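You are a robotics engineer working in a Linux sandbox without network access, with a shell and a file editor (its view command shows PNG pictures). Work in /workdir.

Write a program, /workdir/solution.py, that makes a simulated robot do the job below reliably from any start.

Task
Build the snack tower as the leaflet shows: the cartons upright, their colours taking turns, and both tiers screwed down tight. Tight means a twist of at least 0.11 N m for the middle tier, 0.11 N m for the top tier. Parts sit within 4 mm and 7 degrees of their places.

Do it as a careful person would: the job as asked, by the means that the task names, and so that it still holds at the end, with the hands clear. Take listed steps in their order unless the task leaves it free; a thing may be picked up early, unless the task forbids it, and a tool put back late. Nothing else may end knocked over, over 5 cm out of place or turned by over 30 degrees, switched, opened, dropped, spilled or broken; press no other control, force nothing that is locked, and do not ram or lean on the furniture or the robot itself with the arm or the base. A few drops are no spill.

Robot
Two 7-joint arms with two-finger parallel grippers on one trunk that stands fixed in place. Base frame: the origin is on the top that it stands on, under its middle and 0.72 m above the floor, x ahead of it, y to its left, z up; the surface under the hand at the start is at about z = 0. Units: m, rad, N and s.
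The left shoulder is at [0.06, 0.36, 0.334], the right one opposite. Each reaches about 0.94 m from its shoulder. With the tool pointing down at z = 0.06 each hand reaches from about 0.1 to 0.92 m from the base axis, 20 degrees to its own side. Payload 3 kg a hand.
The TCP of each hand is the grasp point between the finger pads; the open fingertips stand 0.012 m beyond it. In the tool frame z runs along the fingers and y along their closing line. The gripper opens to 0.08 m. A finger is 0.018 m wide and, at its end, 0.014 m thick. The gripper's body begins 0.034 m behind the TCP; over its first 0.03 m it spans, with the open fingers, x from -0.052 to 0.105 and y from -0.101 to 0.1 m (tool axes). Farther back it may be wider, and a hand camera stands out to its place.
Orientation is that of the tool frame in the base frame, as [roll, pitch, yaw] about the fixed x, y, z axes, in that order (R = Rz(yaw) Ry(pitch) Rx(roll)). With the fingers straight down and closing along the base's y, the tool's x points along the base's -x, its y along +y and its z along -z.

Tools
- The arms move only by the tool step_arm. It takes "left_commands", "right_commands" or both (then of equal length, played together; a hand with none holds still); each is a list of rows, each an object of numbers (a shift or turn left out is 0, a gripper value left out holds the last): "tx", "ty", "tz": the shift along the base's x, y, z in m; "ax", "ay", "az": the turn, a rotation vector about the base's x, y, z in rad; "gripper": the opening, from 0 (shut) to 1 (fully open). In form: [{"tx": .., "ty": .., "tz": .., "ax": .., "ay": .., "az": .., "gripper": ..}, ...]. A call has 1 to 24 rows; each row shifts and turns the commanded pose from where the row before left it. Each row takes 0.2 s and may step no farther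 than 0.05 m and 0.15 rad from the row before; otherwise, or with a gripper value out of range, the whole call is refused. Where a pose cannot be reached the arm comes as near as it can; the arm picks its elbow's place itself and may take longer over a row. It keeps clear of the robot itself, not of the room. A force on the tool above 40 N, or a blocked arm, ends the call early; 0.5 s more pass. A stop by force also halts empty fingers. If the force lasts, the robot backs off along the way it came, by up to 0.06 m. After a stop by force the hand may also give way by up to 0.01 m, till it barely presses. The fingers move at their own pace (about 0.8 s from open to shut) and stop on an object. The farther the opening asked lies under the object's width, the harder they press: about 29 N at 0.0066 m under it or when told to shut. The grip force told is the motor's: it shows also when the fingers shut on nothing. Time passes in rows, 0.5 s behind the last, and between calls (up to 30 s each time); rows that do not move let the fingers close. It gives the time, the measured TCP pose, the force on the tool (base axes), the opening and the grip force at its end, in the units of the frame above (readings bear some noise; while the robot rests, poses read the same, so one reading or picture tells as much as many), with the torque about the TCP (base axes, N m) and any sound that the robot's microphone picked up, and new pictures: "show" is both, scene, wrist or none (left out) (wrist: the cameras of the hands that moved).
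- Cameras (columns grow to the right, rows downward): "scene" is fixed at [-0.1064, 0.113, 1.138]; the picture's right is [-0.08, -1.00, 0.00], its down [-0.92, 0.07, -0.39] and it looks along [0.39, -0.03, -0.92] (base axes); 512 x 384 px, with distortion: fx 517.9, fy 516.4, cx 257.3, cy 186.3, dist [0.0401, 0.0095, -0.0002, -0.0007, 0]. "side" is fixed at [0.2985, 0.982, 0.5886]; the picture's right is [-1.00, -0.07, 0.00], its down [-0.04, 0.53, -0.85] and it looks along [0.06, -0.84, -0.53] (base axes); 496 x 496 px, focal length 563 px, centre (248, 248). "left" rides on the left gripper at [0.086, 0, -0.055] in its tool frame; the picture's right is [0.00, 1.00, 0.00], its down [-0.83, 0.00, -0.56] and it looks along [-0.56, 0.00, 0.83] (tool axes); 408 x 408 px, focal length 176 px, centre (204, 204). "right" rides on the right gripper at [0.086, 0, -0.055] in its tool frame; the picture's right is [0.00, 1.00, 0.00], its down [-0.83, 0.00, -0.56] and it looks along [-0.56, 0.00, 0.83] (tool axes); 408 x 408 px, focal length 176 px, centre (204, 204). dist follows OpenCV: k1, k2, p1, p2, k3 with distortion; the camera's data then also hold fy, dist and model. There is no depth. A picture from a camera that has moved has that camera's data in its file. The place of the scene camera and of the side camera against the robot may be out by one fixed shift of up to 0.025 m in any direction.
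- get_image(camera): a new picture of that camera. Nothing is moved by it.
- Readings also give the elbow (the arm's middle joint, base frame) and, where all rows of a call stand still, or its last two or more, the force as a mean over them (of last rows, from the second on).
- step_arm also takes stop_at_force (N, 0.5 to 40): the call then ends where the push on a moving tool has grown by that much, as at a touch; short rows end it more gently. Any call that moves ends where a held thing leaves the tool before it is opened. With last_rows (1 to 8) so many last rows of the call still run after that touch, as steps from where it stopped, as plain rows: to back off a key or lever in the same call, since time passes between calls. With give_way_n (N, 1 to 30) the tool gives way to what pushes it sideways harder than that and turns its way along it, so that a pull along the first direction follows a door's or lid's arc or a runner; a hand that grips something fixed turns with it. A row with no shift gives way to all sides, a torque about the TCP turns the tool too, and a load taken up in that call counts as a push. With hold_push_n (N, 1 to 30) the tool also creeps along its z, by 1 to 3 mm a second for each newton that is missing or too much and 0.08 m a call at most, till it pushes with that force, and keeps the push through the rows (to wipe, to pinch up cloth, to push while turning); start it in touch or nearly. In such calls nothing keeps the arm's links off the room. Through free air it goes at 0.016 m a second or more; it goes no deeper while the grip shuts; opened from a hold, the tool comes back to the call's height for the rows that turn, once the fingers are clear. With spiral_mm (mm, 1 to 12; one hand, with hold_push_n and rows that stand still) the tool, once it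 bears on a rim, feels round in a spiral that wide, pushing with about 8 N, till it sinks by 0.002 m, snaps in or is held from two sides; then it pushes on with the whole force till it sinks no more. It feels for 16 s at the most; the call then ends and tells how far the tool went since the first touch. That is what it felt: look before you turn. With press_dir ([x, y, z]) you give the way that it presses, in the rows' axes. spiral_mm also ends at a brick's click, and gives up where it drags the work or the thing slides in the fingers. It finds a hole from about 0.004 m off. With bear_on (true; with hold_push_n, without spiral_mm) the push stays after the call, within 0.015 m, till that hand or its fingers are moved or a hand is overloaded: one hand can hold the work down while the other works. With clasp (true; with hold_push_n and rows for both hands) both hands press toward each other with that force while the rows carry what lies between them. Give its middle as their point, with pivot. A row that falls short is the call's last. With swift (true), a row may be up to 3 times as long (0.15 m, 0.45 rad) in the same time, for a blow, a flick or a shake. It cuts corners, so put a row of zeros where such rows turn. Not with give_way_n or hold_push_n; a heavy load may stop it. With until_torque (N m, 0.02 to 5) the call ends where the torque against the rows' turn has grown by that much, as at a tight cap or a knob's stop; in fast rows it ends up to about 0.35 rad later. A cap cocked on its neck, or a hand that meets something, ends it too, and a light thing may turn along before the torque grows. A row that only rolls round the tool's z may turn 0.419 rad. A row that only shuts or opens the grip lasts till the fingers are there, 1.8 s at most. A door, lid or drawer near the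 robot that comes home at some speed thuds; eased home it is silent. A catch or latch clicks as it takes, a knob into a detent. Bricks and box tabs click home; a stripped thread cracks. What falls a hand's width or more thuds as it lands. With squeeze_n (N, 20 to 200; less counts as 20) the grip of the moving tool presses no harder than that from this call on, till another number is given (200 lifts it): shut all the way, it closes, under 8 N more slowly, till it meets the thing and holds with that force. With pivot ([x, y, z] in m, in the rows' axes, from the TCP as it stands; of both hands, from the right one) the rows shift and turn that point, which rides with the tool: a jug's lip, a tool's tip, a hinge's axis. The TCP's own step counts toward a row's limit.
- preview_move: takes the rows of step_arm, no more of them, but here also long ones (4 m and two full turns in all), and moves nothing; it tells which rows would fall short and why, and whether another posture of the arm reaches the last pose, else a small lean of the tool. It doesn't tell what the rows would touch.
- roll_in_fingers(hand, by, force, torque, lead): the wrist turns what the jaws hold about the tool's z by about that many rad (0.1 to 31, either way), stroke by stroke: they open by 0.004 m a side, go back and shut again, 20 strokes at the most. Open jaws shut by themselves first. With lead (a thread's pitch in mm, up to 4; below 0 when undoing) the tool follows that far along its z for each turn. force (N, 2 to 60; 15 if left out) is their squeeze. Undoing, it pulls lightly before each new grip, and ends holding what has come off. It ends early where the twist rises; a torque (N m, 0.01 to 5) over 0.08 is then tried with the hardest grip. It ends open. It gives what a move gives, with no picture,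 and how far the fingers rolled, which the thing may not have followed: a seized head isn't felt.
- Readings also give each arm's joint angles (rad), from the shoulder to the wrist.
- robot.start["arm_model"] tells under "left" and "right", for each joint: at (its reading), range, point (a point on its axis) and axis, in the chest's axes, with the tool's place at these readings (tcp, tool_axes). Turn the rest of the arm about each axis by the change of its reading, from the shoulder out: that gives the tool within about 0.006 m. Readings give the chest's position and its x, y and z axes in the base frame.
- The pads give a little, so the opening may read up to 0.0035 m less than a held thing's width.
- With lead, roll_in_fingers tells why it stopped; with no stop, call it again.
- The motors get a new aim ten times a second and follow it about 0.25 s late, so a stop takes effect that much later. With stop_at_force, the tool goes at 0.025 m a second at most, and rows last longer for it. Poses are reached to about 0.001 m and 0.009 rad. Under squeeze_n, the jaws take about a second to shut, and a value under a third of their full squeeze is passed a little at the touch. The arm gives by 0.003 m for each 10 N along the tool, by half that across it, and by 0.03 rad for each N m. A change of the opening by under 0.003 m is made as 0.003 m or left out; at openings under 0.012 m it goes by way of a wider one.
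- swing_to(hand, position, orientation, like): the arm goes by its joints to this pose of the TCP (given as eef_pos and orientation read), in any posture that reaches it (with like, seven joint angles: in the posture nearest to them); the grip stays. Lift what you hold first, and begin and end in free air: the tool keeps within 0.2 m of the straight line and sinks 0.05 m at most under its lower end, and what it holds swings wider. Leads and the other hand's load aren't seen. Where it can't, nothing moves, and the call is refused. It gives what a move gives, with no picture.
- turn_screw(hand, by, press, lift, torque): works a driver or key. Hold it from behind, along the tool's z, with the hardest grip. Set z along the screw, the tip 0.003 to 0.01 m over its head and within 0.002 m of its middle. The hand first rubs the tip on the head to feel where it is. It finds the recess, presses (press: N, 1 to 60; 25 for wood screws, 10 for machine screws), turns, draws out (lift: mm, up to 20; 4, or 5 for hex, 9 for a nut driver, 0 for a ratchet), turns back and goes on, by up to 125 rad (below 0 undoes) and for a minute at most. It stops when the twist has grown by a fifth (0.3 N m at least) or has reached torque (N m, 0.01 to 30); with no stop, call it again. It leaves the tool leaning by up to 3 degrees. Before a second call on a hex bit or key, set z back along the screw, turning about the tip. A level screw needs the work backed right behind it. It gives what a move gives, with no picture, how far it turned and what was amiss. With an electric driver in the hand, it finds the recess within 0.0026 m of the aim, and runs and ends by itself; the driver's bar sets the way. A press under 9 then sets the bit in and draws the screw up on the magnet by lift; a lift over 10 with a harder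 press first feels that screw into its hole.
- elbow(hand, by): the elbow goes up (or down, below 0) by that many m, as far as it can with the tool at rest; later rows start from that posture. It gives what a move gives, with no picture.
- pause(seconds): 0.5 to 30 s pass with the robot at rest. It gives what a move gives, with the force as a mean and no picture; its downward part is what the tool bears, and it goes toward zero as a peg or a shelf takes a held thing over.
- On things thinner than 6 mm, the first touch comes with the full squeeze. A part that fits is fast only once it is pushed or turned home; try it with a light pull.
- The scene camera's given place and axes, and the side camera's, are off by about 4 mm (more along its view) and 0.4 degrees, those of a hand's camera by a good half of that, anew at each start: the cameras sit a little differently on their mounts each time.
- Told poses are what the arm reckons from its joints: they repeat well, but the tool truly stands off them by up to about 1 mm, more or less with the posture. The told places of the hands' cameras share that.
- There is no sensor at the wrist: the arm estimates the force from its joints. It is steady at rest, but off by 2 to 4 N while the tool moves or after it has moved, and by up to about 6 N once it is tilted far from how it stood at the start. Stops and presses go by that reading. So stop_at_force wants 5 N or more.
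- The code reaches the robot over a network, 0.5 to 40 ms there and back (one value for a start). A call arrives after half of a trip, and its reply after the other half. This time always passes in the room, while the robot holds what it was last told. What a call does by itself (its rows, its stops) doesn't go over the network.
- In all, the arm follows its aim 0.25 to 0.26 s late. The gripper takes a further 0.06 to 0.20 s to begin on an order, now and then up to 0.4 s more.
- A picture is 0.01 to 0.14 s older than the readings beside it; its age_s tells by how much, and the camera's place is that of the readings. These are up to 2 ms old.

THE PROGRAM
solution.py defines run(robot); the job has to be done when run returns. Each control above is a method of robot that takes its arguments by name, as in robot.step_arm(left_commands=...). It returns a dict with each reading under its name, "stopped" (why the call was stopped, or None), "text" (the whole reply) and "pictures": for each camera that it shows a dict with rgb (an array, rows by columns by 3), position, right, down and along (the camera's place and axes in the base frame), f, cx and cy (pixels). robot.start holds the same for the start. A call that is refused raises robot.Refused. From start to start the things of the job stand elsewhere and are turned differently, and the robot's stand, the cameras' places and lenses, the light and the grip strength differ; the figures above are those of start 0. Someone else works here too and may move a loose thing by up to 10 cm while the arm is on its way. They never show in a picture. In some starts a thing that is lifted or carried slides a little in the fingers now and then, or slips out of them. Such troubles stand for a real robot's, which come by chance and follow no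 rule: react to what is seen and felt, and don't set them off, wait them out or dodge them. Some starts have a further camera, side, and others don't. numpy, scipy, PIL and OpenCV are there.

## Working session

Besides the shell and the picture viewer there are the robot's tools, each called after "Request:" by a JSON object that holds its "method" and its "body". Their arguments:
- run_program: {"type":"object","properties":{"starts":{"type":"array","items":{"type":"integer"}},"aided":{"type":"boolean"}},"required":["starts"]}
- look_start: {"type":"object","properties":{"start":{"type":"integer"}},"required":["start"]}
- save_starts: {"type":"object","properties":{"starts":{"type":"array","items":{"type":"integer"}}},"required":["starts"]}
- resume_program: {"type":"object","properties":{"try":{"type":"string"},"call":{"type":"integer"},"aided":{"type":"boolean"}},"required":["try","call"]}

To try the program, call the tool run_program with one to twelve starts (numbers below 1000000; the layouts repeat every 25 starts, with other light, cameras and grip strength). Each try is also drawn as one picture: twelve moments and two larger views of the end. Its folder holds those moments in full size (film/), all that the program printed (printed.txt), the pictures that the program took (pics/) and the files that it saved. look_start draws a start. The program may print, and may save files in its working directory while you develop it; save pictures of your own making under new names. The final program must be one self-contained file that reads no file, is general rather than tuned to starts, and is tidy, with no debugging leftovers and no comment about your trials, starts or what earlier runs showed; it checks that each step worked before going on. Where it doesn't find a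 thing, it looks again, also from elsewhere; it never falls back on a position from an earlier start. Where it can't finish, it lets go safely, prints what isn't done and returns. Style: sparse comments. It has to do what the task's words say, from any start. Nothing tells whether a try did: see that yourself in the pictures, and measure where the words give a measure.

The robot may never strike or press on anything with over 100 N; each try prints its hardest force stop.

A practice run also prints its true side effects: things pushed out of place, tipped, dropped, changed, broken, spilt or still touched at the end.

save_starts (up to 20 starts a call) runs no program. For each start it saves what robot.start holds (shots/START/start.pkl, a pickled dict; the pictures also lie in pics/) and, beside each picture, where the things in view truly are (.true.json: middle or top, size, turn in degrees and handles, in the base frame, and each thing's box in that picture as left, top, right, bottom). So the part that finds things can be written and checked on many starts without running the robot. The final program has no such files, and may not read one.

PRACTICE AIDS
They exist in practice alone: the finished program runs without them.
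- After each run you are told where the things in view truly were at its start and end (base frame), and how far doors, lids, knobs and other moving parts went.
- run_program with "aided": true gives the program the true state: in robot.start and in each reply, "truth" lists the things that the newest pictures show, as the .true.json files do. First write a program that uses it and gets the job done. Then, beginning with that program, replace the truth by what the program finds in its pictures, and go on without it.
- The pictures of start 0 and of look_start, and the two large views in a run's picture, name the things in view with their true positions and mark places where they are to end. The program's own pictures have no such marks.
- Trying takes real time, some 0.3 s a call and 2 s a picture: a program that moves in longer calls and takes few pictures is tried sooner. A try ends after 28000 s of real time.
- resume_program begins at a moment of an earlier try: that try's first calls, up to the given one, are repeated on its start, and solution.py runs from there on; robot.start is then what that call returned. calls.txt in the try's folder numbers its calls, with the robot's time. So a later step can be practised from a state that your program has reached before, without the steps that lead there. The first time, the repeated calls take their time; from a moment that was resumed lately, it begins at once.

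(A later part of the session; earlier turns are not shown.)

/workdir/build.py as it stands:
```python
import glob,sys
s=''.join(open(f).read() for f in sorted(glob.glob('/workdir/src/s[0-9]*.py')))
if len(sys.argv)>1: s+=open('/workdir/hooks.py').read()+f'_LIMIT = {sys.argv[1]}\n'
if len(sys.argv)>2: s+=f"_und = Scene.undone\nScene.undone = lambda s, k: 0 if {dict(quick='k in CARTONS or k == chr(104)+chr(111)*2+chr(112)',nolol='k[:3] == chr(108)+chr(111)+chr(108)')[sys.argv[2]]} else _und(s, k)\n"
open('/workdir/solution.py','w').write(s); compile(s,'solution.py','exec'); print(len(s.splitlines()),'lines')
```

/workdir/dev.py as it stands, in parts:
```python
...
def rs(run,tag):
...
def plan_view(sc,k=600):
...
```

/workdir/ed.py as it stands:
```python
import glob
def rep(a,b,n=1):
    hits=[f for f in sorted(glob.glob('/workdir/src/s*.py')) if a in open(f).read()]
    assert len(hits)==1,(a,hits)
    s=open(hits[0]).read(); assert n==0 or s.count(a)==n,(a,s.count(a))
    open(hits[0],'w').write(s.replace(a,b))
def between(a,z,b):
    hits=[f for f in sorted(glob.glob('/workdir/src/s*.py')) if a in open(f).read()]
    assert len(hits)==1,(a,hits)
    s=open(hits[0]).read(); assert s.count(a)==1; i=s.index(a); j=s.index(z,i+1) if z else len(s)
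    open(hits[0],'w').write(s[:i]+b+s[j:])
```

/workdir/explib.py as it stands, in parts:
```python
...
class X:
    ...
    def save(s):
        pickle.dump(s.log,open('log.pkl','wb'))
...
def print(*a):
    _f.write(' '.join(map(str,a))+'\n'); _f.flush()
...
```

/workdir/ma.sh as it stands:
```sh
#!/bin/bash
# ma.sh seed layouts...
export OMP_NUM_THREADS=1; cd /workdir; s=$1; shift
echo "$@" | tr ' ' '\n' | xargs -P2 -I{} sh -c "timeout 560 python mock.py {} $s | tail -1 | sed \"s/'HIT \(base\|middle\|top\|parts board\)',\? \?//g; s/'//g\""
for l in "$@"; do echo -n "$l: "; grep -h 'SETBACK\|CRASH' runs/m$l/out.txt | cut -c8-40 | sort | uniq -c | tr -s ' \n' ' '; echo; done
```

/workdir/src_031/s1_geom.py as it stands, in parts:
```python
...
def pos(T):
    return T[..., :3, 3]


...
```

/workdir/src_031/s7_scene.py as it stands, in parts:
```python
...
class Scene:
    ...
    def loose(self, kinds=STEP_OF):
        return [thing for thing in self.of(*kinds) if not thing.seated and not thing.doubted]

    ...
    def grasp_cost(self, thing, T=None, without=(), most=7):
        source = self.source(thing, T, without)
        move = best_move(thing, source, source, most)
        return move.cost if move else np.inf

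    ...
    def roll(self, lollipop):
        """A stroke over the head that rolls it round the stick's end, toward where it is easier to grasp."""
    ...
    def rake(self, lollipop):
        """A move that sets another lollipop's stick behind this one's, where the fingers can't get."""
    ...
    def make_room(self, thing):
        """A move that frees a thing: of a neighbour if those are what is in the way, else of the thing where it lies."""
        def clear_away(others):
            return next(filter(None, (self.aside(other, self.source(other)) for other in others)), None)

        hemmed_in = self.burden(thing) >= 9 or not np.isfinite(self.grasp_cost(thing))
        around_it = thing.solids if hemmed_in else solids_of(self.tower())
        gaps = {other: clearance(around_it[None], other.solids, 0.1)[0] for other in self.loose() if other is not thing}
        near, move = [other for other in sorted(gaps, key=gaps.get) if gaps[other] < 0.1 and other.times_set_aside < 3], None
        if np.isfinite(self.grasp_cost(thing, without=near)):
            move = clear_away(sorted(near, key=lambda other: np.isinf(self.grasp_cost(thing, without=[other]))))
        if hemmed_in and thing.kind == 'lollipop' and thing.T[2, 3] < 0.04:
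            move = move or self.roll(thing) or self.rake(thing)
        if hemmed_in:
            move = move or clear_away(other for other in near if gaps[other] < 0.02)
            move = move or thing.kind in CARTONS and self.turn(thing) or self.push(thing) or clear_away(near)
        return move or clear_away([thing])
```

```bash
cd /workdir && grep -E 'MOVE|SETBACK|FOUND| PUT|stick|STRAIGHT|slip|FELL|moved|LIMIT' runs/m53/out.txt | awk '/lollipop\[/&&/MOVE/{f=1} f' | cut -c1-150 | sed 's/\[[0-9.]*s\].*//' | head -60
```

```text
MOVE aside lollipop[ 0.326 -0.308  0.018] lean 83 -> [ 0.45  -0.286  0.022] lean 82 right cost 5.7 w4 tilt 10/11 
 PUT aside lollipop[ 0.333 -0.304  0.14 ] lean 75 -> [ 0.45  -0.286  0.022] lean 82 right cost 3.2 w4 tilt 12 
MOVE seat lollipop[ 0.448 -0.288  0.019] lean 82 -> [0.398 0.071 0.266] lean 0 right cost 1.4 w21 tilt 0/82 
 PUT seat lollipop[ 0.448 -0.288  0.135] lean 83 -> [0.398 0.071 0.266] lean 0 right cost 1.3 w21 tilt 82 
  stick [124, 126, 128, 123, 125, 127] d(-0.3 0.5 -1.3|-0.7 0.5 0.1) q2.88 tip(-0.8 -0.3 -1.3) shifts ['(-0.3 0.6 0.1)', '(-0.2 -0.0 -0.3)', '(0.2 0.2
MOVE aside lollipop[ 0.282 -0.258  0.019] lean 77 -> [ 0.403 -0.174  0.022] lean 82 left cost 5.6 w21 tilt 0/6 
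 PUT aside lollipop[ 0.282 -0.258  0.135] lean 76 -> [ 0.403 -0.174  0.022] lean 82 left cost 3.3 w21 tilt 6 
 FOUND 
MOVE seat lollipop[ 0.403 -0.174  0.019] lean 82 -> [0.379 0.057 0.266] lean 0 right cost 1.8 w21 tilt 10/72 
 PUT seat lollipop[ 0.405 -0.172  0.134] lean 80 -> [0.379 0.057 0.266] lean 0 right cost 1.0 w21 tilt 72 
  STRAIGHT hop
  STRAIGHT hop
  stick [146, 148, 145, 147] d(-0.2 0.5 -3.4|-0.7 -0.0 -0.1) q3.53 tip(-0.2 -0.3 -3.4) shifts ['(-0.3 -0.1 0.7)', '(0.0 -0.0 0.0)'] err(-0.1 0.3 -3.4)
MOVE roll lollipop[ 0.264 -0.382  0.018] lean 83 -> [ 0.234 -0.375  0.018] lean 83 left cost 6.7 w0 tilt 15/15 
 FOUND 
MOVE rake lollipop[0.398 0.071 0.258] lean 0 -> [ 0.273 -0.353  0.076] lean 0 left cost 2.5 w21 tilt 0/0 
 PUT seat lollipop[ 0.282 -0.359  0.196] lean 15 -> [0.401 0.048 0.266] lean 0 left cost 0.0 w21 tilt 0 
  stick [161, 163, 165, 160, 162, 164] d(0.6 -0.1 0.6|-0.1 -0.2 0.0) q2.78 tip(0.8 -0.3 0.6) shifts ['(0.1 -0.4 0.6)', '(0.6 -0.1 0.9)', '(0.2 0.3 -0.
MOVE rake lollipop[0.379 0.057 0.258] lean 0 -> [ 0.273 -0.353  0.076] lean 0 left cost 2.5 w21 tilt 0/0 
 PUT seat lollipop[ 0.282 -0.359  0.196] lean 15 -> [0.379 0.057 0.266] lean 0 left cost 0.2 w21 tilt 0 
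  stick [173, 175, 172, 174] d(-0.6 -0.2 -2.9|0.2 -0.2 -0.0) q2.48 tip(-0.3 0.1 -2.9) shifts ['(-0.4 0.5 0.3)', '(0.1 0.2 1.0)'] err(-0.5 0.0 -3.1) ti
MOVE rake lollipop[0.401 0.048 0.258] lean 0 -> [ 0.273 -0.353  0.076] lean 0 left cost 2.6 w21 tilt 0/0 
 PUT seat lollipop[ 0.282 -0.359  0.196] lean 15 -> [0.401 0.048 0.266] lean 0 left cost 0.4 w21 tilt 0 
  stick [183, 185, 187, 182, 184, 186] d(0.8 -0.7 1.2|1.2 -0.0 -0.0) q2.11 tip(0.9 0.7 1.2) shifts ['(0.8 -0.6 1.2)', '(0.1 0.3 0.2)', '(-0.1 0.0 0.3)
MOVE rake lollipop[0.401 0.048 0.258] lean 0 -> [ 0.273 -0.353  0.076] lean 0 left cost 2.9 w21 tilt 10/10 
 PUT seat lollipop[ 0.281 -0.359  0.195] lean 25 -> [0.401 0.048 0.266] lean 0 left cost 0.8 w21 tilt 10 
  stick [195, 197, 199, 194, 196, 198] d(0.2 0.2 0.4|0.0 -0.1 0.1) q2.70 tip(0.3 0.2 0.4) shifts ['(0.2 0.4 0.2)', '(0.3 0.1 0.5)', '(-0.0 0.2 0.1)'] 
MOVE rake lollipop[0.379 0.057 0.258] lean 0 -> [ 0.273 -0.353  0.076] lean 0 left cost 3.0 w21 tilt 10/10 
 PUT seat lollipop[ 0.282 -0.359  0.194] lean 5 -> [0.379 0.057 0.266] lean 0 left cost 1.1 w21 tilt 10 
  stick [207, 209, 206, 208] d(-0.6 -0.8 -2.4|-0.6 -0.1 -0.0) q1.65 tip(-0.5 -1.5 -2.4) shifts ['(-0.2 0.3 0.4)', '(-0.6 -0.0 0.4)'] err(-0.4 -1.1 -2.
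MOVE rake lollipop[0.401 0.048 0.258] lean 0 -> [ 0.273 -0.353  0.076] lean 0 left cost 3.1 w21 tilt 20/20 
 PUT seat lollipop[ 0.282 -0.358  0.193] lean 5 -> [0.401 0.048 0.266] lean 0 left cost 1.0 w21 tilt 20 
  stick [217, 219, 221, 216, 218, 220] d(-0.1 -0.1 -3.8|1.1 -0.4 0.0) q2.75 tip(0.3 1.1 -3.8) shifts ['(0.0 0.6 0.3)', '(0.5 0.1 0.2)', '(-0.1 0.4 0.3
MOVE rake lollipop[0.401 0.048 0.258] lean 0 -> [ 0.285 -0.323  0.067] lean 30 right cost 3.2 w21 tilt 10/33 
 PUT seat lollipop[ 0.389 -0.307  0.156] lean 0 -> [0.398 0.071 0.266] lean 0 right cost 0.3 w21 tilt 10 
  stick [229, 231, 228, 230] d(-0.3 0.4 0.8|0.2 -0.3 -0.0) q3.61 tip(0.1 0.6 0.8) shifts ['(-0.5 0.2 0.5)', '(0.0 0.0 0.0)'] err(-0.1 0.5 0.6) tilt 1.
  STRAIGHT hop
MOVE rake lollipop[0.379 0.057 0.258] lean 0 -> [ 0.273 -0.353  0.076] lean 0 left cost 3.0 w21 tilt 10/10 
SETBACK things are not where they were
MOVE seat lollipop[0.379 0.057 0.259] lean 0 -> [0.379 0.057 0.266] lean 0 right cost 1.0 w21 tilt 0/0 
 PUT seat lollipop[0.38  0.058 0.389] lean 0 -> [0.379 0.057 0.266] lean 0 right cost 0.1 w21 tilt 0 
SETBACK the hole is not seen from two sides
 PUT seat lollipop[0.393 0.171 0.343] lean 15 -> [0.379 0.057 0.266] lean 0 right cost 0.6 w21 tilt 0 
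  stick [245, 247, 244, 246] d(-0.3 0.0 -0.2|-0.4 -0.6 -0.1) q2.40 tip(0.4 -0.4 -0.2) shifts ['(-0.3 -0.1 0.4)', '(0.0 -0.3 0.2)'] err(0.0 -0.2 -0.4) 
MOVE rake lollipop[0.398 0.071 0.258] lean 0 -> [ 0.273 -0.353  0.076] lean 0 left cost 3.1 w21 tilt 10/10 
 PUT seat lollipop[ 0.282 -0.359  0.194] lean 5 -> [0.401 0.048 0.266] lean 0 left cost 1.4 w21 tilt 10 
  stick [255, 257, 254, 256] d(-0.2 0.7 -0.5|1.1 1.3 0.1) q2.61 tip(-1.7 2.0 -0.5) shifts ['(-0.3 0.0 0.2)', '(0.2 0.3 -0.1)'] err(-0.9 1.2 -0.5) tilt
MOVE rake lollipop[0.379 0.057 0.258] lean 0 -> [ 0.273 -0.353  0.076] lean 0 left cost 3.2 w21 tilt 20/20 
 PUT seat lollipop[ 0.28  -0.36   0.194] lean 35 -> [0.379 0.057 0.266] lean 0 left cost 0.8 w21 tilt 20 
  stick [265, 267, 264, 266] d(-0.1 -0.5 -3.0|0.7 0.3 -0.1) q2.42 tip(-0.5 0.3 -3.0) shifts ['(-0.4 0.8 0.6)', '(0.1 0.2 0.8)'] err(-0.3 -0.2 -3.1) ti
MOVE rake lollipop[0.379 0.057 0.258] lean 0 -> [ 0.279 -0.338  0.073] lean 15 right cost 3.5 w21 tilt 30/31 
MOCK LIMIT
MOCK LIMIT
 PUT seat lollipop[ 0.389 -0.31   0.156] lean 40 -> [0.398 0.071 0.266] lean 0 right cost 0.3 w21 tilt 30 
  stick [275, 277, 279, 274, 276, 278] d(-0.2 0.6 -1.4|0.0 -0.2 -0.1) q3.61 tip(0.0 0.6 -1.4) shifts ['(-0.2 0.5 -0.0)', '(0.0 -0.0 -0.0)', '(0.3 0.4 
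MOVE rake lollipop[0.398 0.071 0.258] lean 0 -> [ 0.273 -0.353  0.076] lean 0 left cost 3.2 w21 tilt 20/20 
 PUT seat lollipop[ 0.28  -0.36   0.194] lean 35 -> [0.379 0.057 0.266] lean 0 left cost 0.9 w21 tilt 20 
  stick [287, 289, 286, 288] d(-0.3 -1.0 -2.8|0.2 0.1 -0.0) q2.40 tip(-0.4 -0.8 -2.8) shifts ['(-0.4 0.8 0.6)', '(-0.3 0.2 0.7)'] err(-0.4 -0.9 -2.9) 
MOVE rake lollipop[0.379 0.057 0.258] lean 0 -> [ 0.273 -0.353  0.076] lean 0 right cost 3.5 w21 tilt 40/40 
 PUT seat lollipop[ 0.389 -0.305  0.155] lean 30 -> [0.398 0.071 0.266] lean 0 right cost 0.3 w21 tilt 40 
```

```bash
cd /workdir && export OMP_NUM_THREADS=1; grep -n -m1 -B3 'MOVE rake' runs/m53/out.txt | cut -c1-150; grep 'MOVE' runs/m53/out.txt | tail -4 | cut -c1-150; python - <<'E'
from dev import *
import re
n=int(re.findall(r'look v(\d+)',open('runs/m53/out.txt').read().split('MOVE rake')[0])[-1])
sc=rs('m53','f%d'%n); L=sc.loose()[0]; print(pos(L.T),L.T[:3,2])
pickle.dump([(t.kind,t.T,t.seated) for t in sc.things],open('edge53.pkl','wb'))
for m in (7,12,20): print(sc.grasp_cost(L,most=m))
for f in (sc.roll,sc.push,sc.rake):
    t=time.time(); m=f(L); print(f.__name__,m and (m.cost,pos(m.start.T),pos(m.end.T),m.end.hand,m.stroke),time.time()-t)
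save('a',plan_view(sc,1400)[400:,800:])
E
```

```text
618-   558 406 swin l dq 0.00 e(0.0 -0.0 0.0) q[ 1.   0.4  0.1  2.  -0.3  0.5  0.6] z187.7 w0.0 
619-  look v154 0.1s DOUBT lollipop[ 0.25 -0.38  0.02]
620- FOUND [0.5s] lollipop[ 0.26 -0.38  0.01] q0.75 missing {}
621:MOVE rake lollipop[0.398 0.071 0.258] lean 0 -> [ 0.273 -0.353  0.076] lean 0 left cost 2.5 w21 tilt 0/0 [1.1s] real 68
MOVE seat lollipop[0.379 0.057 0.259] lean 0 -> [0.398 0.071 0.266] lean 0 right cost 2.0 w21 tilt 20/20 [0.3s] real 244
MOVE rake lollipop[0.398 0.071 0.258] lean 0 -> [ 0.285 -0.323  0.067] lean 30 right cost 3.5 w21 tilt 10/32 [4.4s] real 254
MOVE aside lollipop[ 0.213 -0.363  0.011] lean 83 -> [ 0.45  -0.241  0.022] lean 82 left cost 5.4 w4 tilt 10/11 [1.0s] real 261
MOVE seat lollipop[ 0.436 -0.245  0.019] lean 83 -> [0.379 0.057 0.266] lean 0 right cost 2.2 w21 tilt 10/73 [0.2s] real 264
[ 0.259  -0.3816  0.0107] [-0.2014 -0.9752  0.0913]
inf
7.212030841607293
7.212030841607293
roll None 0.0603480339050293
push None 0.2899744510650635
rake (np.float64(2.4963421492152915), array([0.3981, 0.0713, 0.2585]), array([ 0.2729, -0.3533,  0.0755]), 'left', array([-0.0511,  0.0203,  0.    ])) 0.7896888256072998
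```

View /workdir/v/a.png

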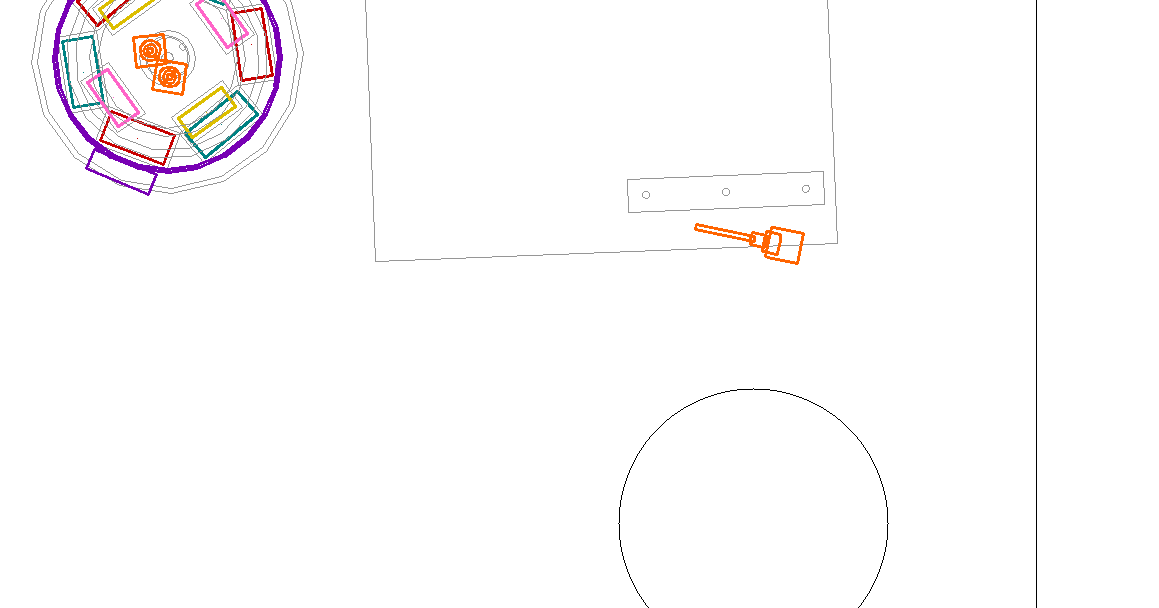

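```bash
cd /workdir && export OMP_NUM_THREADS=1; python - <<'E'
from ed import *
rep('''            move = move or self.roll(thing) or self.rake(thing)
''','''            move = move or self.roll(thing)
            move = move or np.isfinite(self.grasp_cost(thing, most=10)) and clear_away([thing]) or self.rake(thing)
''')
E
timeout 400 ./ma.sh 0 53 71; python build.py 5400; rm -rf src_031; cp -r src src_031; rm -f STOP
```

```text
53 0 left: [] turned [19, 19] calls 465 setbacks 0 aside 4 push 0 [HIT holder, ] 73s
71 0 left: [] turned [19, 19] calls 528 setbacks 0 aside 5 push 0 [HIT holder, HIT lollipop] 83s
53: 
71: 
2626 lines
```

Request:
{"method": "run_program", "body": {"starts": [125,126,127,130,132,133,136,137,139,140,141,149], "aided": true}}

```text
start 125: the program ran to its end; ended at 997 s after 688 calls; force stops 0; side effects: none; picture: runs/031_start125/film.png
truly, at the start (base frame, m): gold tower base middle [0.325, 0.135, 0.062], turned -92.0 degrees; red biscuit carton middle [0.438, 0.47, 0.052], turned -13.0 degrees; teal biscuit carton middle [0.176, 0.532, 0.024], turned 14.0 degrees; red biscuit carton middle [0.416, 0.393, 0.052], turned 110.0 degrees; teal biscuit carton middle [0.32, 0.357, 0.052], turned 26.0 degrees; red biscuit carton middle [0.539, 0.445, 0.024], turned 106.0 degrees; teal biscuit carton middle [0.427, 0.31, 0.052], turned 38.0 degrees; pink sweet carton middle [0.324, 0.506, 0.036], turned 44.0 degrees; yellow sweet carton middle [0.263, 0.287, 0.036], turned 89.0 degrees; pink sweet carton middle [0.409, 0.531, 0.036], turned -10.0 degrees; yellow sweet carton middle [0.307, 0.423, 0.036], turned -149.0 degrees; purple ribbon hoop middle [0.464, -0.385, 0.019], turned -162.0 degrees; orange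 lollipop middle [0.199, -0.289, 0.007], turned -26.0 degrees; orange lollipop middle [0.44, -0.251, 0.015], turned -167.0 degrees; orange lollipop middle [0.326, -0.369, 0.012], turned -172.0 degrees; middle tier middle [0.309, -0.081, 0.047], turned -94.0 degrees
truly, at the end (base frame, m): gold tower base middle [0.325, 0.135, 0.062], turned -93.0 degrees; red biscuit carton middle [0.353, 0.081, 0.064], turned -152.0 degrees; teal biscuit carton middle [0.298, 0.189, 0.064], turned -153.0 degrees; red biscuit carton middle [0.358, 0.186, 0.064], turned 148.0 degrees; teal biscuit carton middle [0.293, 0.083, 0.064], turned -33.0 degrees; red biscuit carton middle [0.264, 0.137, 0.064], turned -93.0 degrees; teal biscuit carton middle [0.386, 0.132, 0.064], turned -92.0 degrees; pink sweet carton middle [0.285, 0.159, 0.146], turned -121.0 degrees; yellow sweet carton middle [0.351, 0.176, 0.146], turned -31.0 degrees; pink sweet carton middle [0.367, 0.109, 0.146], turned -121.0 degrees; yellow sweet carton middle [0.301, 0.094, 0.146], turned 149.0 degrees; purple ribbon hoop middle [0.329, 0.126, 0.043], turned 24.0 degrees; orange lollipop middle [0.311, 0.134, 0.232], turned 157.0 degrees; orange lollipop middle [0.332, 0.148, 0.232], turned -172.0 degrees; orange lollipop middle [0.333, 0.121, 0.232], turned -110.0 degrees; middle tier middle [0.325, 0.135, 0.151], turned 104.0 degrees
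The snack tower is built.

start 126: the program ran to its end; ended at 414 s after 244 calls; force stops 0; side effects: none; picture: runs/031_start126/film.png
truly, at the start (base frame, m): gold tower base middle [0.332, -0.095, 0.062], turned 9.0 degrees; red biscuit carton middle [0.254, 0.3, 0.052], turned -119.0 degrees; teal biscuit carton middle [0.247, 0.153, 0.052], turned 37.0 degrees; red biscuit carton middle [0.441, 0.064, 0.052], turned 22.0 degrees; teal biscuit carton middle [0.168, 0.07, 0.024], turned -176.0 degrees; red biscuit carton middle [0.495, 0.406, 0.024], turned -106.0 degrees; teal biscuit carton middle [0.315, 0.093, 0.052], turned 84.0 degrees; pink sweet carton middle [0.465, 0.281, 0.036], turned -15.0 degrees; yellow sweet carton middle [0.291, 0.204, 0.036], turned 18.0 degrees; pink sweet carton middle [0.24, 0.361, 0.028], turned -165.0 degrees; yellow sweet carton middle [0.408, 0.235, 0.036], turned 75.0 degrees; purple ribbon hoop middle [0.529, -0.506, 0.019], turned -101.0 degrees; orange lollipop middle [0.226, -0.497, 0.012], turned 105.0 degrees; orange lollipop middle [0.315, -0.49, 0.015], turned 5.0 degrees; orange lollipop middle [0.226, -0.556, 0.007], turned 15.0 degrees; middle tier middle [0.344, -0.333, 0.047], turned -97.0 degrees
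truly, at the end (base frame, m): gold tower base middle [0.332, -0.095, 0.062], turned 9.0 degrees; red biscuit carton middle [0.38, -0.056, 0.064], turned -52.0 degrees; teal biscuit carton middle [0.39, -0.118, 0.064], turned -111.0 degrees; red biscuit carton middle [0.276, -0.073, 0.064], turned 69.0 degrees; teal biscuit carton middle [0.286, -0.133, 0.064], turned -51.0 degrees; red biscuit carton middle [0.649, 0.474, 0.011], turned -93.0 degrees; teal biscuit carton middle [0.324, -0.035, 0.064], turned -171.0 degrees; pink sweet carton middle [0.465, 0.281, 0.036], turned -15.0 degrees; yellow sweet carton middle [0.291, 0.204, 0.036], turned 18.0 degrees; pink sweet carton middle [0.24, 0.361, 0.028], turned -165.0 degrees; yellow sweet carton middle [0.408, 0.235, 0.036], turned 75.0 degrees; purple ribbon hoop middle [0.529, -0.506, 0.019], turned -101.0 degrees; orange lollipop middle [0.226, -0.497, 0.012], turned 105.0 degrees; orange lollipop middle [0.315, -0.49, 0.015], turned 5.0 degrees; orange lollipop middle [0.226, -0.556, 0.007], turned 15.0 degrees; middle tier middle [0.344, -0.333, 0.047], turned -97.0 degrees
Not done: 1 x red carton, 1 x hoop, 1 x middle tier (screwed tight), 2 x pink carton, 2 x yellow carton, 1 x top tier (screwed tight), 3 x lollipop

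start 127: the program ran to its end; ended at 988 s after 658 calls; force stops 0; side effects: none; picture: runs/031_start127/film.png
truly, at the start (base frame, m): gold tower base middle [0.343, -0.095, 0.062], turned 162.0 degrees; red biscuit carton middle [0.341, 0.076, 0.052], turned -152.0 degrees; teal biscuit carton middle [0.332, 0.31, 0.052], turned 33.0 degrees; red biscuit carton middle [0.507, 0.077, 0.039], turned -98.0 degrees; teal biscuit carton middle [0.49, 0.424, 0.024], turned 74.0 degrees; red biscuit carton middle [0.437, 0.276, 0.052], turned -111.0 degrees; teal biscuit carton middle [0.261, 0.145, 0.052], turned 87.0 degrees; pink sweet carton middle [0.36, 0.151, 0.036], turned 88.0 degrees; yellow sweet carton middle [0.251, 0.25, 0.036], turned -97.0 degrees; pink sweet carton middle [0.304, 0.147, 0.036], turned -56.0 degrees; yellow sweet carton middle [0.207, 0.108, 0.009], turned 60.0 degrees; purple ribbon hoop middle [0.506, -0.518, 0.019], turned -4.0 degrees; orange lollipop middle [0.353, -0.517, 0.015], turned 176.0 degrees; orange lollipop middle [0.156, -0.498, 0.007], turned -20.0 degrees; orange lollipop middle [0.216, -0.489, 0.007], turned -49.0 degrees; middle tier middle [0.316, -0.318, 0.047], turned -3.0 degrees
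truly, at the end (base frame, m): gold tower base middle [0.344, -0.095, 0.062], turned 159.0 degrees; red biscuit carton middle [0.367, -0.038, 0.064], turned -21.0 degrees; teal biscuit carton middle [0.306, -0.048, 0.064], turned 39.0 degrees; red biscuit carton middle [0.383, -0.143, 0.064], turned 38.0 degrees; teal biscuit carton middle [0.323, -0.152, 0.064], turned 158.0 degrees; red biscuit carton middle [0.284, -0.104, 0.064], turned -81.0 degrees; teal biscuit carton middle [0.404, -0.086, 0.064], turned 99.0 degrees; pink sweet carton middle [0.308, -0.125, 0.146], turned -50.0 degrees; yellow sweet carton middle [0.314, -0.058, 0.146], turned 40.0 degrees; pink sweet carton middle [0.381, -0.065, 0.146], turned -50.0 degrees; yellow sweet carton middle [0.375, -0.132, 0.146], turned 38.0 degrees; purple ribbon hoop middle [0.338, -0.095, 0.043], turned -81.0 degrees; orange lollipop middle [0.35, -0.082, 0.232], turned -158.0 degrees; orange lollipop middle [0.331, -0.093, 0.232], turned -108.0 degrees; orange lollipop middle [0.35, -0.106, 0.232], turned 143.0 degrees; middle tier middle [0.344, -0.095, 0.151], turned 85.0 degrees
The snack tower is built.

start 130: the program ran to its end; ended at 991 s after 666 calls; force stops 0; side effects: none; picture: runs/031_start130/film.png
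truly, at the start (base frame, m): gold tower base middle [0.254, 0.001, 0.062], turned 97.0 degrees; red biscuit carton middle [0.436, 0.445, 0.052], turned 179.0 degrees; teal biscuit carton middle [0.411, 0.225, 0.052], turned -44.0 degrees; red biscuit carton middle [0.502, 0.228, 0.039], turned -103.0 degrees; teal biscuit carton middle [0.416, 0.314, 0.052], turned -72.0 degrees; red biscuit carton middle [0.257, 0.188, 0.052], turned -98.0 degrees; teal biscuit carton middle [0.332, 0.336, 0.052], turned 101.0 degrees; pink sweet carton middle [0.209, 0.404, 0.009], turned -72.0 degrees; yellow sweet carton middle [0.281, 0.352, 0.036], turned 115.0 degrees; pink sweet carton middle [0.317, 0.421, 0.036], turned -144.0 degrees; yellow sweet carton middle [0.318, 0.172, 0.036], turned -122.0 degrees; purple ribbon hoop middle [0.459, -0.448, 0.019], turned -148.0 degrees; orange lollipop middle [0.245, -0.418, 0.012], turned 120.0 degrees; orange lollipop middle [0.301, -0.295, 0.015], turned -86.0 degrees; orange lollipop middle [0.229, -0.355, 0.007], turned -3.0 degrees; middle tier middle [0.34, -0.218, 0.047], turned -91.0 degrees
truly, at the end (base frame, m): gold tower base middle [0.254, 0.001, 0.062], turned 95.0 degrees; red biscuit carton middle [0.289, -0.048, 0.064], turned -145.0 degrees; teal biscuit carton middle [0.228, -0.053, 0.064], turned -25.0 degrees; red biscuit carton middle [0.194, -0.005, 0.064], turned 96.0 degrees; teal biscuit carton middle [0.315, 0.007, 0.064], turned 95.0 degrees; red biscuit carton middle [0.28, 0.057, 0.064], turned -24.0 degrees; teal biscuit carton middle [0.219, 0.051, 0.064], turned -144.0 degrees; pink sweet carton middle [0.207, 0.005, 0.146], turned -96.0 degrees; yellow sweet carton middle [0.25, -0.046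, 0.146], turned 175.0 degrees; pink sweet carton middle [0.301, -0.003, 0.146], turned -95.0 degrees; yellow sweet carton middle [0.259, 0.049, 0.146], turned 175.0 degrees; purple ribbon hoop middle [0.25, 0.0, 0.043], turned -85.0 degrees; orange lollipop middle [0.24, 0.005, 0.232], turned 111.0 degrees; orange lollipop middle [0.264, 0.014, 0.232], turned 141.0 degrees; orange lollipop middle [0.258, -0.012, 0.232], turned 150.0 degrees; middle tier middle [0.254, 0.001, 0.151], turned -140.0 degrees
The snack tower is built.

start 132: the program ran to its end; ended at 1102 s after 705 calls; force stops 0; side effects: none; picture: runs/031_start132/film.png
truly, at the start (base frame, m): gold tower base middle [0.296, -0.084, 0.062], turned 72.0 degrees; red biscuit carton middle [0.414, 0.234, 0.052], turned -85.0 degrees; teal biscuit carton middle [0.286, 0.421, 0.024], turned -92.0 degrees; red biscuit carton middle [0.372, 0.299, 0.052], turned -9.0 degrees; teal biscuit carton middle [0.413, 0.149, 0.052], turned 79.0 degrees; red biscuit carton middle [0.504, 0.194, 0.034], turned -90.0 degrees; teal biscuit carton middle [0.17, 0.202, 0.02], turned -66.0 degrees; pink sweet carton middle [0.31, 0.262, 0.036], turned -145.0 degrees; yellow sweet carton middle [0.449, 0.3, 0.036], turned 147.0 degrees; pink sweet carton middle [0.206, 0.262, 0.009], turned -70.0 degrees; yellow sweet carton middle [0.317, 0.093, 0.036], turned 86.0 degrees; purple ribbon hoop middle [0.481, -0.547, 0.019], turned 83.0 degrees; orange lollipop middle [0.159, -0.518, 0.007], turned 30.0 degrees; orange lollipop middle [0.233, -0.455, 0.007], turned 16.0 degrees; orange lollipop middle [0.324, -0.53, 0.046], turned -78.0 degrees; middle tier middle [0.34, -0.32, 0.047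], turned -87.0 degrees
truly, at the end (base frame, m): gold tower base middle [0.298, -0.083, 0.062], turned 72.0 degrees; red biscuit carton middle [0.253, -0.123, 0.064], turned -48.0 degrees; teal biscuit carton middle [0.31, -0.143, 0.064], turned -168.0 degrees; red biscuit carton middle [0.286, -0.024, 0.064], turned -169.0 degrees; teal biscuit carton middle [0.344, -0.043, 0.064], turned 132.0 degrees; red biscuit carton middle [0.357, -0.103, 0.064], turned 71.0 degrees; teal biscuit carton middle [0.24, -0.064, 0.064], turned 71.0 degrees; pink sweet carton middle [0.312, -0.037, 0.146], turned -16.0 degrees; yellow sweet carton middle [0.345, -0.096, 0.146], turned -106.0 degrees; pink sweet carton middle [0.286, -0.13, 0.146], turned 164.0 degrees; yellow sweet carton middle [0.252, -0.071, 0.146], turned 74.0 degrees; purple ribbon hoop middle [0.305, -0.085, 0.043], turned 73.0 degrees; orange lollipop middle [0.311, -0.092, 0.232], turned -133.0 degrees; orange lollipop middle [0.285, -0.09, 0.232], turned -80.0 degrees; orange lollipop middle [0.299, -0.071, 0.232], turned -156.0 degrees; middle tier middle [0.298, -0.083, 0.151], turned -151.0 degrees
The snack tower is built.

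start 133: the program ran to its end; ended at 918 s after 588 calls; force stops 0; side effects: none; picture: runs/031_start133/film.png
truly, at the start (base frame, m): gold tower base middle [0.353, -0.004, 0.062], turned 4.0 degrees; red biscuit carton middle [0.448, 0.304, 0.052], turned 22.0 degrees; teal biscuit carton middle [0.241, 0.323, 0.052], turned 75.0 degrees; red biscuit carton middle [0.417, 0.226, 0.052], turned 2.0 degrees; teal biscuit carton middle [0.334, 0.289, 0.052], turned 151.0 degrees; red biscuit carton middle [0.284, 0.235, 0.052], turned 64.0 degrees; teal biscuit carton middle [0.357, 0.333, 0.052], turned -2.0 degrees; pink sweet carton middle [0.458, 0.353, 0.036], turned 17.0 degrees; yellow sweet carton middle [0.422, 0.474, 0.009], turned 169.0 degrees; pink sweet carton middle [0.251, 0.411, 0.036], turned 85.0 degrees; yellow sweet carton middle [0.363, 0.393, 0.036], turned 149.0 degrees; purple ribbon hoop middle [0.479, -0.399, 0.019], turned 176.0 degrees; orange lollipop middle [0.276, -0.327, 0.015], turned -6.0 degrees; orange lollipop middle [0.359, -0.432, 0.015], turned 83.0 degrees; orange lollipop middle [0.327, -0.479, 0.01], turned -62.0 degrees; middle tier middle [0.34, -0.223, 0.047], turned -88.0 degrees
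truly, at the end (base frame, m): gold tower base middle [0.351, -0.004, 0.062], turned 2.0 degrees; red biscuit carton middle [0.403, 0.028, 0.064], turned 122.0 degrees; teal biscuit carton middle [0.3, -0.036, 0.064], turned -59.0 degrees; red biscuit carton middle [0.353, -0.064, 0.064], turned 2.0 degrees; teal biscuit carton middle [0.404, -0.032, 0.064], turned 62.0 degrees; red biscuit carton middle [0.298, 0.024, 0.064], turned -116.0 degrees; teal biscuit carton middle [0.35, 0.057, 0.064], turned 2.0 degrees; pink sweet carton middle [0.399, -0.001, 0.146], turned -87.0 degrees; yellow sweet carton middle [0.349, 0.044, 0.146], turned 3.0 degrees; pink sweet carton middle [0.303, -0.006, 0.146], turned -88.0 degrees; yellow sweet carton middle [0.353, -0.051, 0.146], turned -177.0 degrees; purple ribbon hoop middle [0.343, 0.001, 0.043], turned -118.0 degrees; orange lollipop middle [0.345, -0.014, 0.232], turned 113.0 degrees; orange lollipop middle [0.343, 0.009, 0.232], turned 176.0 degrees; orange lollipop middle [0.367, -0.002, 0.232], turned -152.0 degrees; middle tier middle [0.351, -0.004, 0.151], turned -42.0 degrees
The snack tower is built.

start 136: the program ran to its end; ended at 1229 s after 791 calls; force stops 0; side effects: none; picture: runs/031_start136/film.png
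truly, at the start (base frame, m): gold tower base middle [0.342, -0.006, 0.062], turned -94.0 degrees; red biscuit carton middle [0.433, 0.13, 0.011], turned -37.0 degrees; teal biscuit carton middle [0.353, 0.442, 0.052], turned 110.0 degrees; red biscuit carton middle [0.47, 0.42, 0.052], turned -130.0 degrees; teal biscuit carton middle [0.187, 0.266, 0.011], turned -56.0 degrees; red biscuit carton middle [0.464, 0.353, 0.052], turned 94.0 degrees; teal biscuit carton middle [0.363, 0.243, 0.052], turned -95.0 degrees; pink sweet carton middle [0.213, 0.239, 0.024], turned 74.0 degrees; yellow sweet carton middle [0.303, 0.312, 0.036], turned 19.0 degrees; pink sweet carton middle [0.365, 0.342, 0.036], turned 156.0 degrees; yellow sweet carton middle [0.283, 0.446, 0.036], turned 96.0 degrees; purple ribbon hoop middle [0.475, -0.447, 0.017], turned -38.0 degrees; orange lollipop middle [0.313, -0.452, 0.015], turned 115.0 degrees; orange lollipop middle [0.29, -0.372, 0.015], turned 9.0 degrees; orange lollipop middle [0.225, -0.347, 0.012], turned 19.0 degrees; middle tier middle [0.278, -0.225, 0.047], turned 1.0 degrees
truly, at the end (base frame, m): gold tower base middle [0.342, -0.006, 0.062], turned -98.0 degrees; red biscuit carton middle [0.366, -0.062, 0.064], turned -158.0 degrees; teal biscuit carton middle [0.32, 0.052, 0.064], turned 22.0 degrees; red biscuit carton middle [0.38, 0.042, 0.064], turned 141.0 degrees; teal biscuit carton middle [0.305, -0.054, 0.064], turned 143.0 degrees; red biscuit carton middle [0.283, 0.002, 0.064], turned 82.0 degrees; teal biscuit carton middle [0.402, -0.014, 0.064], turned -98.0 degrees; pink sweet carton middle [0.328, 0.04, 0.146], turned -163.0 degrees; yellow sweet carton middle [0.388, 0.009, 0.146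], turned -73.0 degrees; pink sweet carton middle [0.356, -0.051, 0.146], turned 17.0 degrees; yellow sweet carton middle [0.297, -0.02, 0.146], turned -73.0 degrees; purple ribbon hoop middle [0.343, -0.001, 0.043], turned 144.0 degrees; orange lollipop middle [0.332, 0.006, 0.232], turned -149.0 degrees; orange lollipop middle [0.339, -0.017, 0.232], turned 100.0 degrees; orange lollipop middle [0.357, -0.003, 0.232], turned -147.0 degrees; middle tier middle [0.342, -0.006, 0.151], turned -118.0 degrees
The snack tower is built.

start 137: the program ran to its end; ended at 1037 s after 668 calls; force stops 0; side effects: none; picture: runs/031_start137/film.png
truly, at the start (base frame, m): gold tower base middle [0.344, 0.114, 0.062], turned -87.0 degrees; red biscuit carton middle [0.247, 0.449, 0.052], turned 164.0 degrees; teal biscuit carton middle [0.345, 0.541, 0.052], turned 101.0 degrees; red biscuit carton middle [0.427, 0.316, 0.052], turned -87.0 degrees; teal biscuit carton middle [0.37, 0.43, 0.052], turned -118.0 degrees; red biscuit carton middle [0.339, 0.335, 0.052], turned -120.0 degrees; teal biscuit carton middle [0.445, 0.477, 0.052], turned 143.0 degrees; pink sweet carton middle [0.279, 0.593, 0.019], turned 22.0 degrees; yellow sweet carton middle [0.247, 0.379, 0.036], turned 59.0 degrees; pink sweet carton middle [0.238, 0.311, 0.036], turned -124.0 degrees; yellow sweet carton middle [0.261, 0.219, 0.009], turned 169.0 degrees; purple ribbon hoop middle [0.526, -0.262, 0.019], turned 177.0 degrees; orange lollipop middle [0.251, -0.374, 0.007], turned -82.0 degrees; orange lollipop middle [0.184, -0.294, 0.007], turned -48.0 degrees; orange lollipop middle [0.296, -0.277, 0.015], turned 180.0 degrees; middle tier middle [0.237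, -0.107, 0.047], turned -65.0 degrees
truly, at the end (base frame, m): gold tower base middle [0.343, 0.115, 0.062], turned -88.0 degrees; red biscuit carton middle [0.311, 0.167, 0.064], turned -148.0 degrees; teal biscuit carton middle [0.372, 0.169, 0.064], turned -28.0 degrees; red biscuit carton middle [0.405, 0.117, 0.064], turned 91.0 degrees; teal biscuit carton middle [0.283, 0.113, 0.064], turned 92.0 degrees; red biscuit carton middle [0.314, 0.061, 0.064], turned 152.0 degrees; teal biscuit carton middle [0.376, 0.063, 0.064], turned 32.0 degrees; pink sweet carton middle [0.303, 0.089, 0.146], turned -57.0 degrees; yellow sweet carton middle [0.37, 0.075, 0.146], turned 33.0 degrees; pink sweet carton middle [0.383, 0.141, 0.146], turned 124.0 degrees; yellow sweet carton middle [0.317, 0.155, 0.146], turned -147.0 degrees; purple ribbon hoop middle [0.34, 0.111, 0.043], turned -30.0 degrees; orange lollipop middle [0.331, 0.107, 0.232], turned 113.0 degrees; orange lollipop middle [0.342, 0.126, 0.232], turned 70.0 degrees; orange lollipop middle [0.357, 0.108, 0.232], turned -52.0 degrees; middle tier middle [0.343, 0.115, 0.151], turned -102.0 degrees
The snack tower is built.

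start 139: the program ran to its end; ended at 838 s after 549 calls; force stops 0; side effects: none; picture: runs/031_start139/film.png
truly, at the start (base frame, m): gold tower base middle [0.341, 0.005, 0.062], turned -87.0 degrees; red biscuit carton middle [0.45, 0.439, 0.052], turned 102.0 degrees; teal biscuit carton middle [0.261, 0.371, 0.052], turned 87.0 degrees; red biscuit carton middle [0.505, 0.147, 0.047], turned 164.0 degrees; teal biscuit carton middle [0.248, 0.237, 0.052], turned -174.0 degrees; red biscuit carton middle [0.445, 0.371, 0.052], turned -120.0 degrees; teal biscuit carton middle [0.367, 0.406, 0.052], turned -5.0 degrees; pink sweet carton middle [0.402, 0.284, 0.036], turned 65.0 degrees; yellow sweet carton middle [0.264, 0.313, 0.036], turned 133.0 degrees; pink sweet carton middle [0.267, 0.44, 0.036], turned 99.0 degrees; yellow sweet carton middle [0.317, 0.182, 0.036], turned 46.0 degrees; purple ribbon hoop middle [0.467, -0.425, 0.019], turned -154.0 degrees; orange lollipop middle [0.237, -0.414, 0.007], turned -62.0 degrees; orange lollipop middle [0.431, -0.293, 0.015], turned 175.0 degrees; orange lollipop middle [0.354, -0.429, 0.015], turned -37.0 degrees; middle tier middle [0.297, -0.23, 0.047], turned 30.0 degrees
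truly, at the end (base frame, m): gold tower base middle [0.341, 0.005, 0.062], turned -89.0 degrees; red biscuit carton middle [0.311, -0.047, 0.064], turned -29.0 degrees; teal biscuit carton middle [0.279, 0.004, 0.064], turned -89.0 degrees; red biscuit carton middle [0.31, 0.057, 0.064], turned 31.0 degrees; teal biscuit carton middle [0.373, -0.047, 0.064], turned 30.0 degrees; red biscuit carton middle [0.402, 0.007, 0.064], turned 92.0 degrees; teal biscuit carton middle [0.37, 0.059, 0.064], turned -29.0 degrees; pink sweet carton middle [0.32, -0.037, 0.146], turned 153.0 degrees; yellow sweet carton middle [0.299, 0.027, 0.146], turned -117.0 degrees; pink sweet carton middle [0.363, 0.048, 0.146], turned 154.0 degrees; yellow sweet carton middle [0.383, -0.016, 0.146], turned 63.0 degrees; purple ribbon hoop middle [0.338, -0.002, 0.043], turned -30.0 degrees; orange lollipop middle [0.332, -0.001, 0.232], turned 120.0 degrees; orange lollipop middle [0.355, -0.001, 0.232], turned -157.0 degrees; orange lollipop middle [0.341, 0.02, 0.232], turned -5.0 degrees; middle tier middle [0.341, 0.005, 0.151], turned 108.0 degrees
The snack tower is built.

start 140: the program ran to its end; ended at 2233 s after 1325 calls; force stops 0; side effects: none; picture: runs/031_start140/film.png
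truly, at the start (base frame, m): gold tower base middle [0.316, 0.092, 0.062], turned -10.0 degrees; red biscuit carton middle [0.422, 0.591, 0.011], turned 140.0 degrees; teal biscuit carton middle [0.25, 0.507, 0.052], turned 84.0 degrees; red biscuit carton middle [0.416, 0.315, 0.052], turned 14.0 degrees; teal biscuit carton middle [0.303, 0.369, 0.052], turned 173.0 degrees; red biscuit carton middle [0.48, 0.331, 0.011], turned -176.0 degrees; teal biscuit carton middle [0.314, 0.273, 0.052], turned -176.0 degrees; pink sweet carton middle [0.365, 0.461, 0.036], turned 57.0 degrees; yellow sweet carton middle [0.234, 0.39, 0.036], turned 157.0 degrees; pink sweet carton middle [0.445, 0.478, 0.036], turned 110.0 degrees; yellow sweet carton middle [0.447, 0.549, 0.033], turned -91.0 degrees; purple ribbon hoop middle [0.392, -0.323, 0.019], turned 105.0 degrees; orange lollipop middle [0.177, -0.362, 0.007], turned -28.0 degrees; orange lollipop middle [0.238, -0.268, 0.015], turned -8.0 degrees; orange lollipop middle [0.421, -0.177, 0.015], turned 16.0 degrees; middle tier middle [0.234, -0.125, 0.047], turned -178.0 degrees
truly, at the end (base frame, m): gold tower base middle [0.314, 0.088, 0.062], turned -16.0 degrees; red biscuit carton middle [0.272, 0.133, 0.064], turned -136.0 degrees; teal biscuit carton middle [0.357, 0.045, 0.064], turned 44.0 degrees; red biscuit carton middle [0.298, 0.03, 0.064], turned -16.0 degrees; teal biscuit carton middle [0.256, 0.073, 0.064], turned 104.0 degrees; red biscuit carton middle [0.373, 0.102, 0.064], turned 104.0 degrees; teal biscuit carton middle [0.331, 0.146, 0.064], turned 164.0 degrees; pink sweet carton middle [0.303, 0.134, 0.146], turned -166.0 degrees; yellow sweet carton middle [0.268, 0.077, 0.146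], turned 104.0 degrees; pink sweet carton middle [0.325, 0.042, 0.146], turned 14.0 degrees; yellow sweet carton middle [0.36, 0.101, 0.146], turned 104.0 degrees; purple ribbon hoop middle [0.31, 0.082, 0.043], turned -16.0 degrees; orange lollipop middle [0.208, -0.37, 0.007], turned 39.0 degrees; orange lollipop middle [0.318, 0.102, 0.232], turned 148.0 degrees; orange lollipop middle [0.435, -0.148, 0.015], turned 54.0 degrees; middle tier middle [0.314, 0.088, 0.151], turned 149.0 degrees
Not done: 1 x teal carton, 2 x lollipop

start 141: the program ran to its end; ended at 1020 s after 683 calls; force stops 0; side effects: none; picture: runs/031_start141/film.png
truly, at the start (base frame, m): gold tower base middle [0.317, 0.024, 0.062], turned -89.0 degrees; red biscuit carton middle [0.33, 0.355, 0.052], turned 161.0 degrees; teal biscuit carton middle [0.374, 0.23, 0.052], turned -48.0 degrees; red biscuit carton middle [0.464, 0.177, 0.052], turned 32.0 degrees; teal biscuit carton middle [0.389, 0.327, 0.052], turned 110.0 degrees; red biscuit carton middle [0.449, 0.236, 0.052], turned -148.0 degrees; teal biscuit carton middle [0.192, 0.212, 0.011], turned -126.0 degrees; pink sweet carton middle [0.319, 0.448, 0.036], turned -143.0 degrees; yellow sweet carton middle [0.209, 0.279, 0.009], turned 118.0 degrees; pink sweet carton middle [0.262, 0.422, 0.036], turned -135.0 degrees; yellow sweet carton middle [0.512, 0.344, 0.009], turned -117.0 degrees; purple ribbon hoop middle [0.435, -0.466, 0.019], turned -55.0 degrees; orange lollipop middle [0.219, -0.352, 0.012], turned 154.0 degrees; orange lollipop middle [0.242, -0.49, 0.007], turned 113.0 degrees; orange lollipop middle [0.227, -0.395, 0.012], turned 9.0 degrees; middle tier middle [0.27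, -0.185, 0.047], turned 98.0 degrees
truly, at the end (base frame, m): gold tower base middle [0.316, 0.024, 0.062], turned -90.0 degrees; red biscuit carton middle [0.255, 0.024, 0.064], turned 90.0 degrees; teal biscuit carton middle [0.286, -0.029, 0.064], turned -29.0 degrees; red biscuit carton middle [0.347, -0.029, 0.064], turned -151.0 degrees; teal biscuit carton middle [0.377, 0.024, 0.064], turned -90.0 degrees; red biscuit carton middle [0.347, 0.076, 0.064], turned 150.0 degrees; teal biscuit carton middle [0.286, 0.077, 0.064], turned 30.0 degrees; pink sweet carton middle [0.341, -0.016, 0.146], turned -150.0 degrees; yellow sweet carton middle [0.275, 0.0, 0.146], turned -60.0 degrees; pink sweet carton middle [0.292, 0.066, 0.146], turned -149.0 degrees; yellow sweet carton middle [0.358, 0.049, 0.146], turned 120.0 degrees; purple ribbon hoop middle [0.319, 0.016, 0.043], turned 32.0 degrees; orange lollipop middle [0.324, 0.011, 0.232], turned -31.0 degrees; orange lollipop middle [0.321, 0.036, 0.232], turned -136.0 degrees; orange lollipop middle [0.301, 0.024, 0.232], turned -83.0 degrees; middle tier middle [0.316, 0.024, 0.151], turned 75.0 degrees
The snack tower is built.

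start 149: the program ran to its end; ended at 943 s after 541 calls; force stops 0; side effects: none; picture: runs/031_start149/film.png
truly, at the start (base frame, m): gold tower base middle [0.354, 0.027, 0.062], turned 11.0 degrees; red biscuit carton middle [0.461, 0.446, 0.052], turned 111.0 degrees; teal biscuit carton middle [0.39, 0.418, 0.052], turned -178.0 degrees; red biscuit carton middle [0.435, 0.239, 0.052], turned -90.0 degrees; teal biscuit carton middle [0.348, 0.339, 0.052], turned 84.0 degrees; red biscuit carton middle [0.426, 0.367, 0.052], turned -148.0 degrees; teal biscuit carton middle [0.193, 0.165, 0.011], turned 123.0 degrees; pink sweet carton middle [0.207, 0.347, 0.009], turned -63.0 degrees; yellow sweet carton middle [0.375, 0.263, 0.036], turned 1.0 degrees; pink sweet carton middle [0.286, 0.421, 0.036], turned -42.0 degrees; yellow sweet carton middle [0.299, 0.178, 0.036], turned -144.0 degrees; purple ribbon hoop middle [0.46, -0.454, 0.017], turned -72.0 degrees; orange lollipop middle [0.24, -0.347, 0.015], turned -178.0 degrees; orange lollipop middle [0.297, -0.369, 0.015], turned 13.0 degrees; orange lollipop middle [0.222, -0.404, 0.01], turned -15.0 degrees; middle tier middle [0.251, -0.189, 0.047], turned -175.0 degrees
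truly, at the end (base frame, m): gold tower base middle [0.354, 0.027, 0.062], turned 11.0 degrees; red biscuit carton middle [0.365, -0.032, 0.064], turned 11.0 degrees; teal biscuit carton middle [0.411, 0.008, 0.064], turned -109.0 degrees; red biscuit carton middle [0.399, 0.068, 0.064], turned -48.0 degrees; teal biscuit carton middle [0.343, 0.088, 0.064], turned 11.0 degrees; red biscuit carton middle [0.296, 0.047, 0.064], turned 71.0 degrees; teal biscuit carton middle [0.308, -0.012, 0.064], turned -48.0 degrees; pink sweet carton middle [0.125, 0.318, 0.009], turned -63.0 degrees; yellow sweet carton middle [0.319, 0.059, 0.146], turned 47.0 degrees; pink sweet carton middle [0.387, 0.063, 0.146], turned -42.0 degrees; yellow sweet carton middle [0.389, -0.005, 0.146], turned 47.0 degrees; purple ribbon hoop middle [0.356, 0.019, 0.043], turned 12.0 degrees; orange lollipop middle [0.24, -0.347, 0.015], turned -178.0 degrees; orange lollipop middle [0.297, -0.369, 0.015], turned 13.0 degrees; orange lollipop middle [0.222, -0.404, 0.01], turned -15.0 degrees; middle tier middle [0.354, 0.027, 0.151], turned 92.0 degrees
Not done: 1 x pink carton, 1 x top tier (screwed tight), 3 x lollipop
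```

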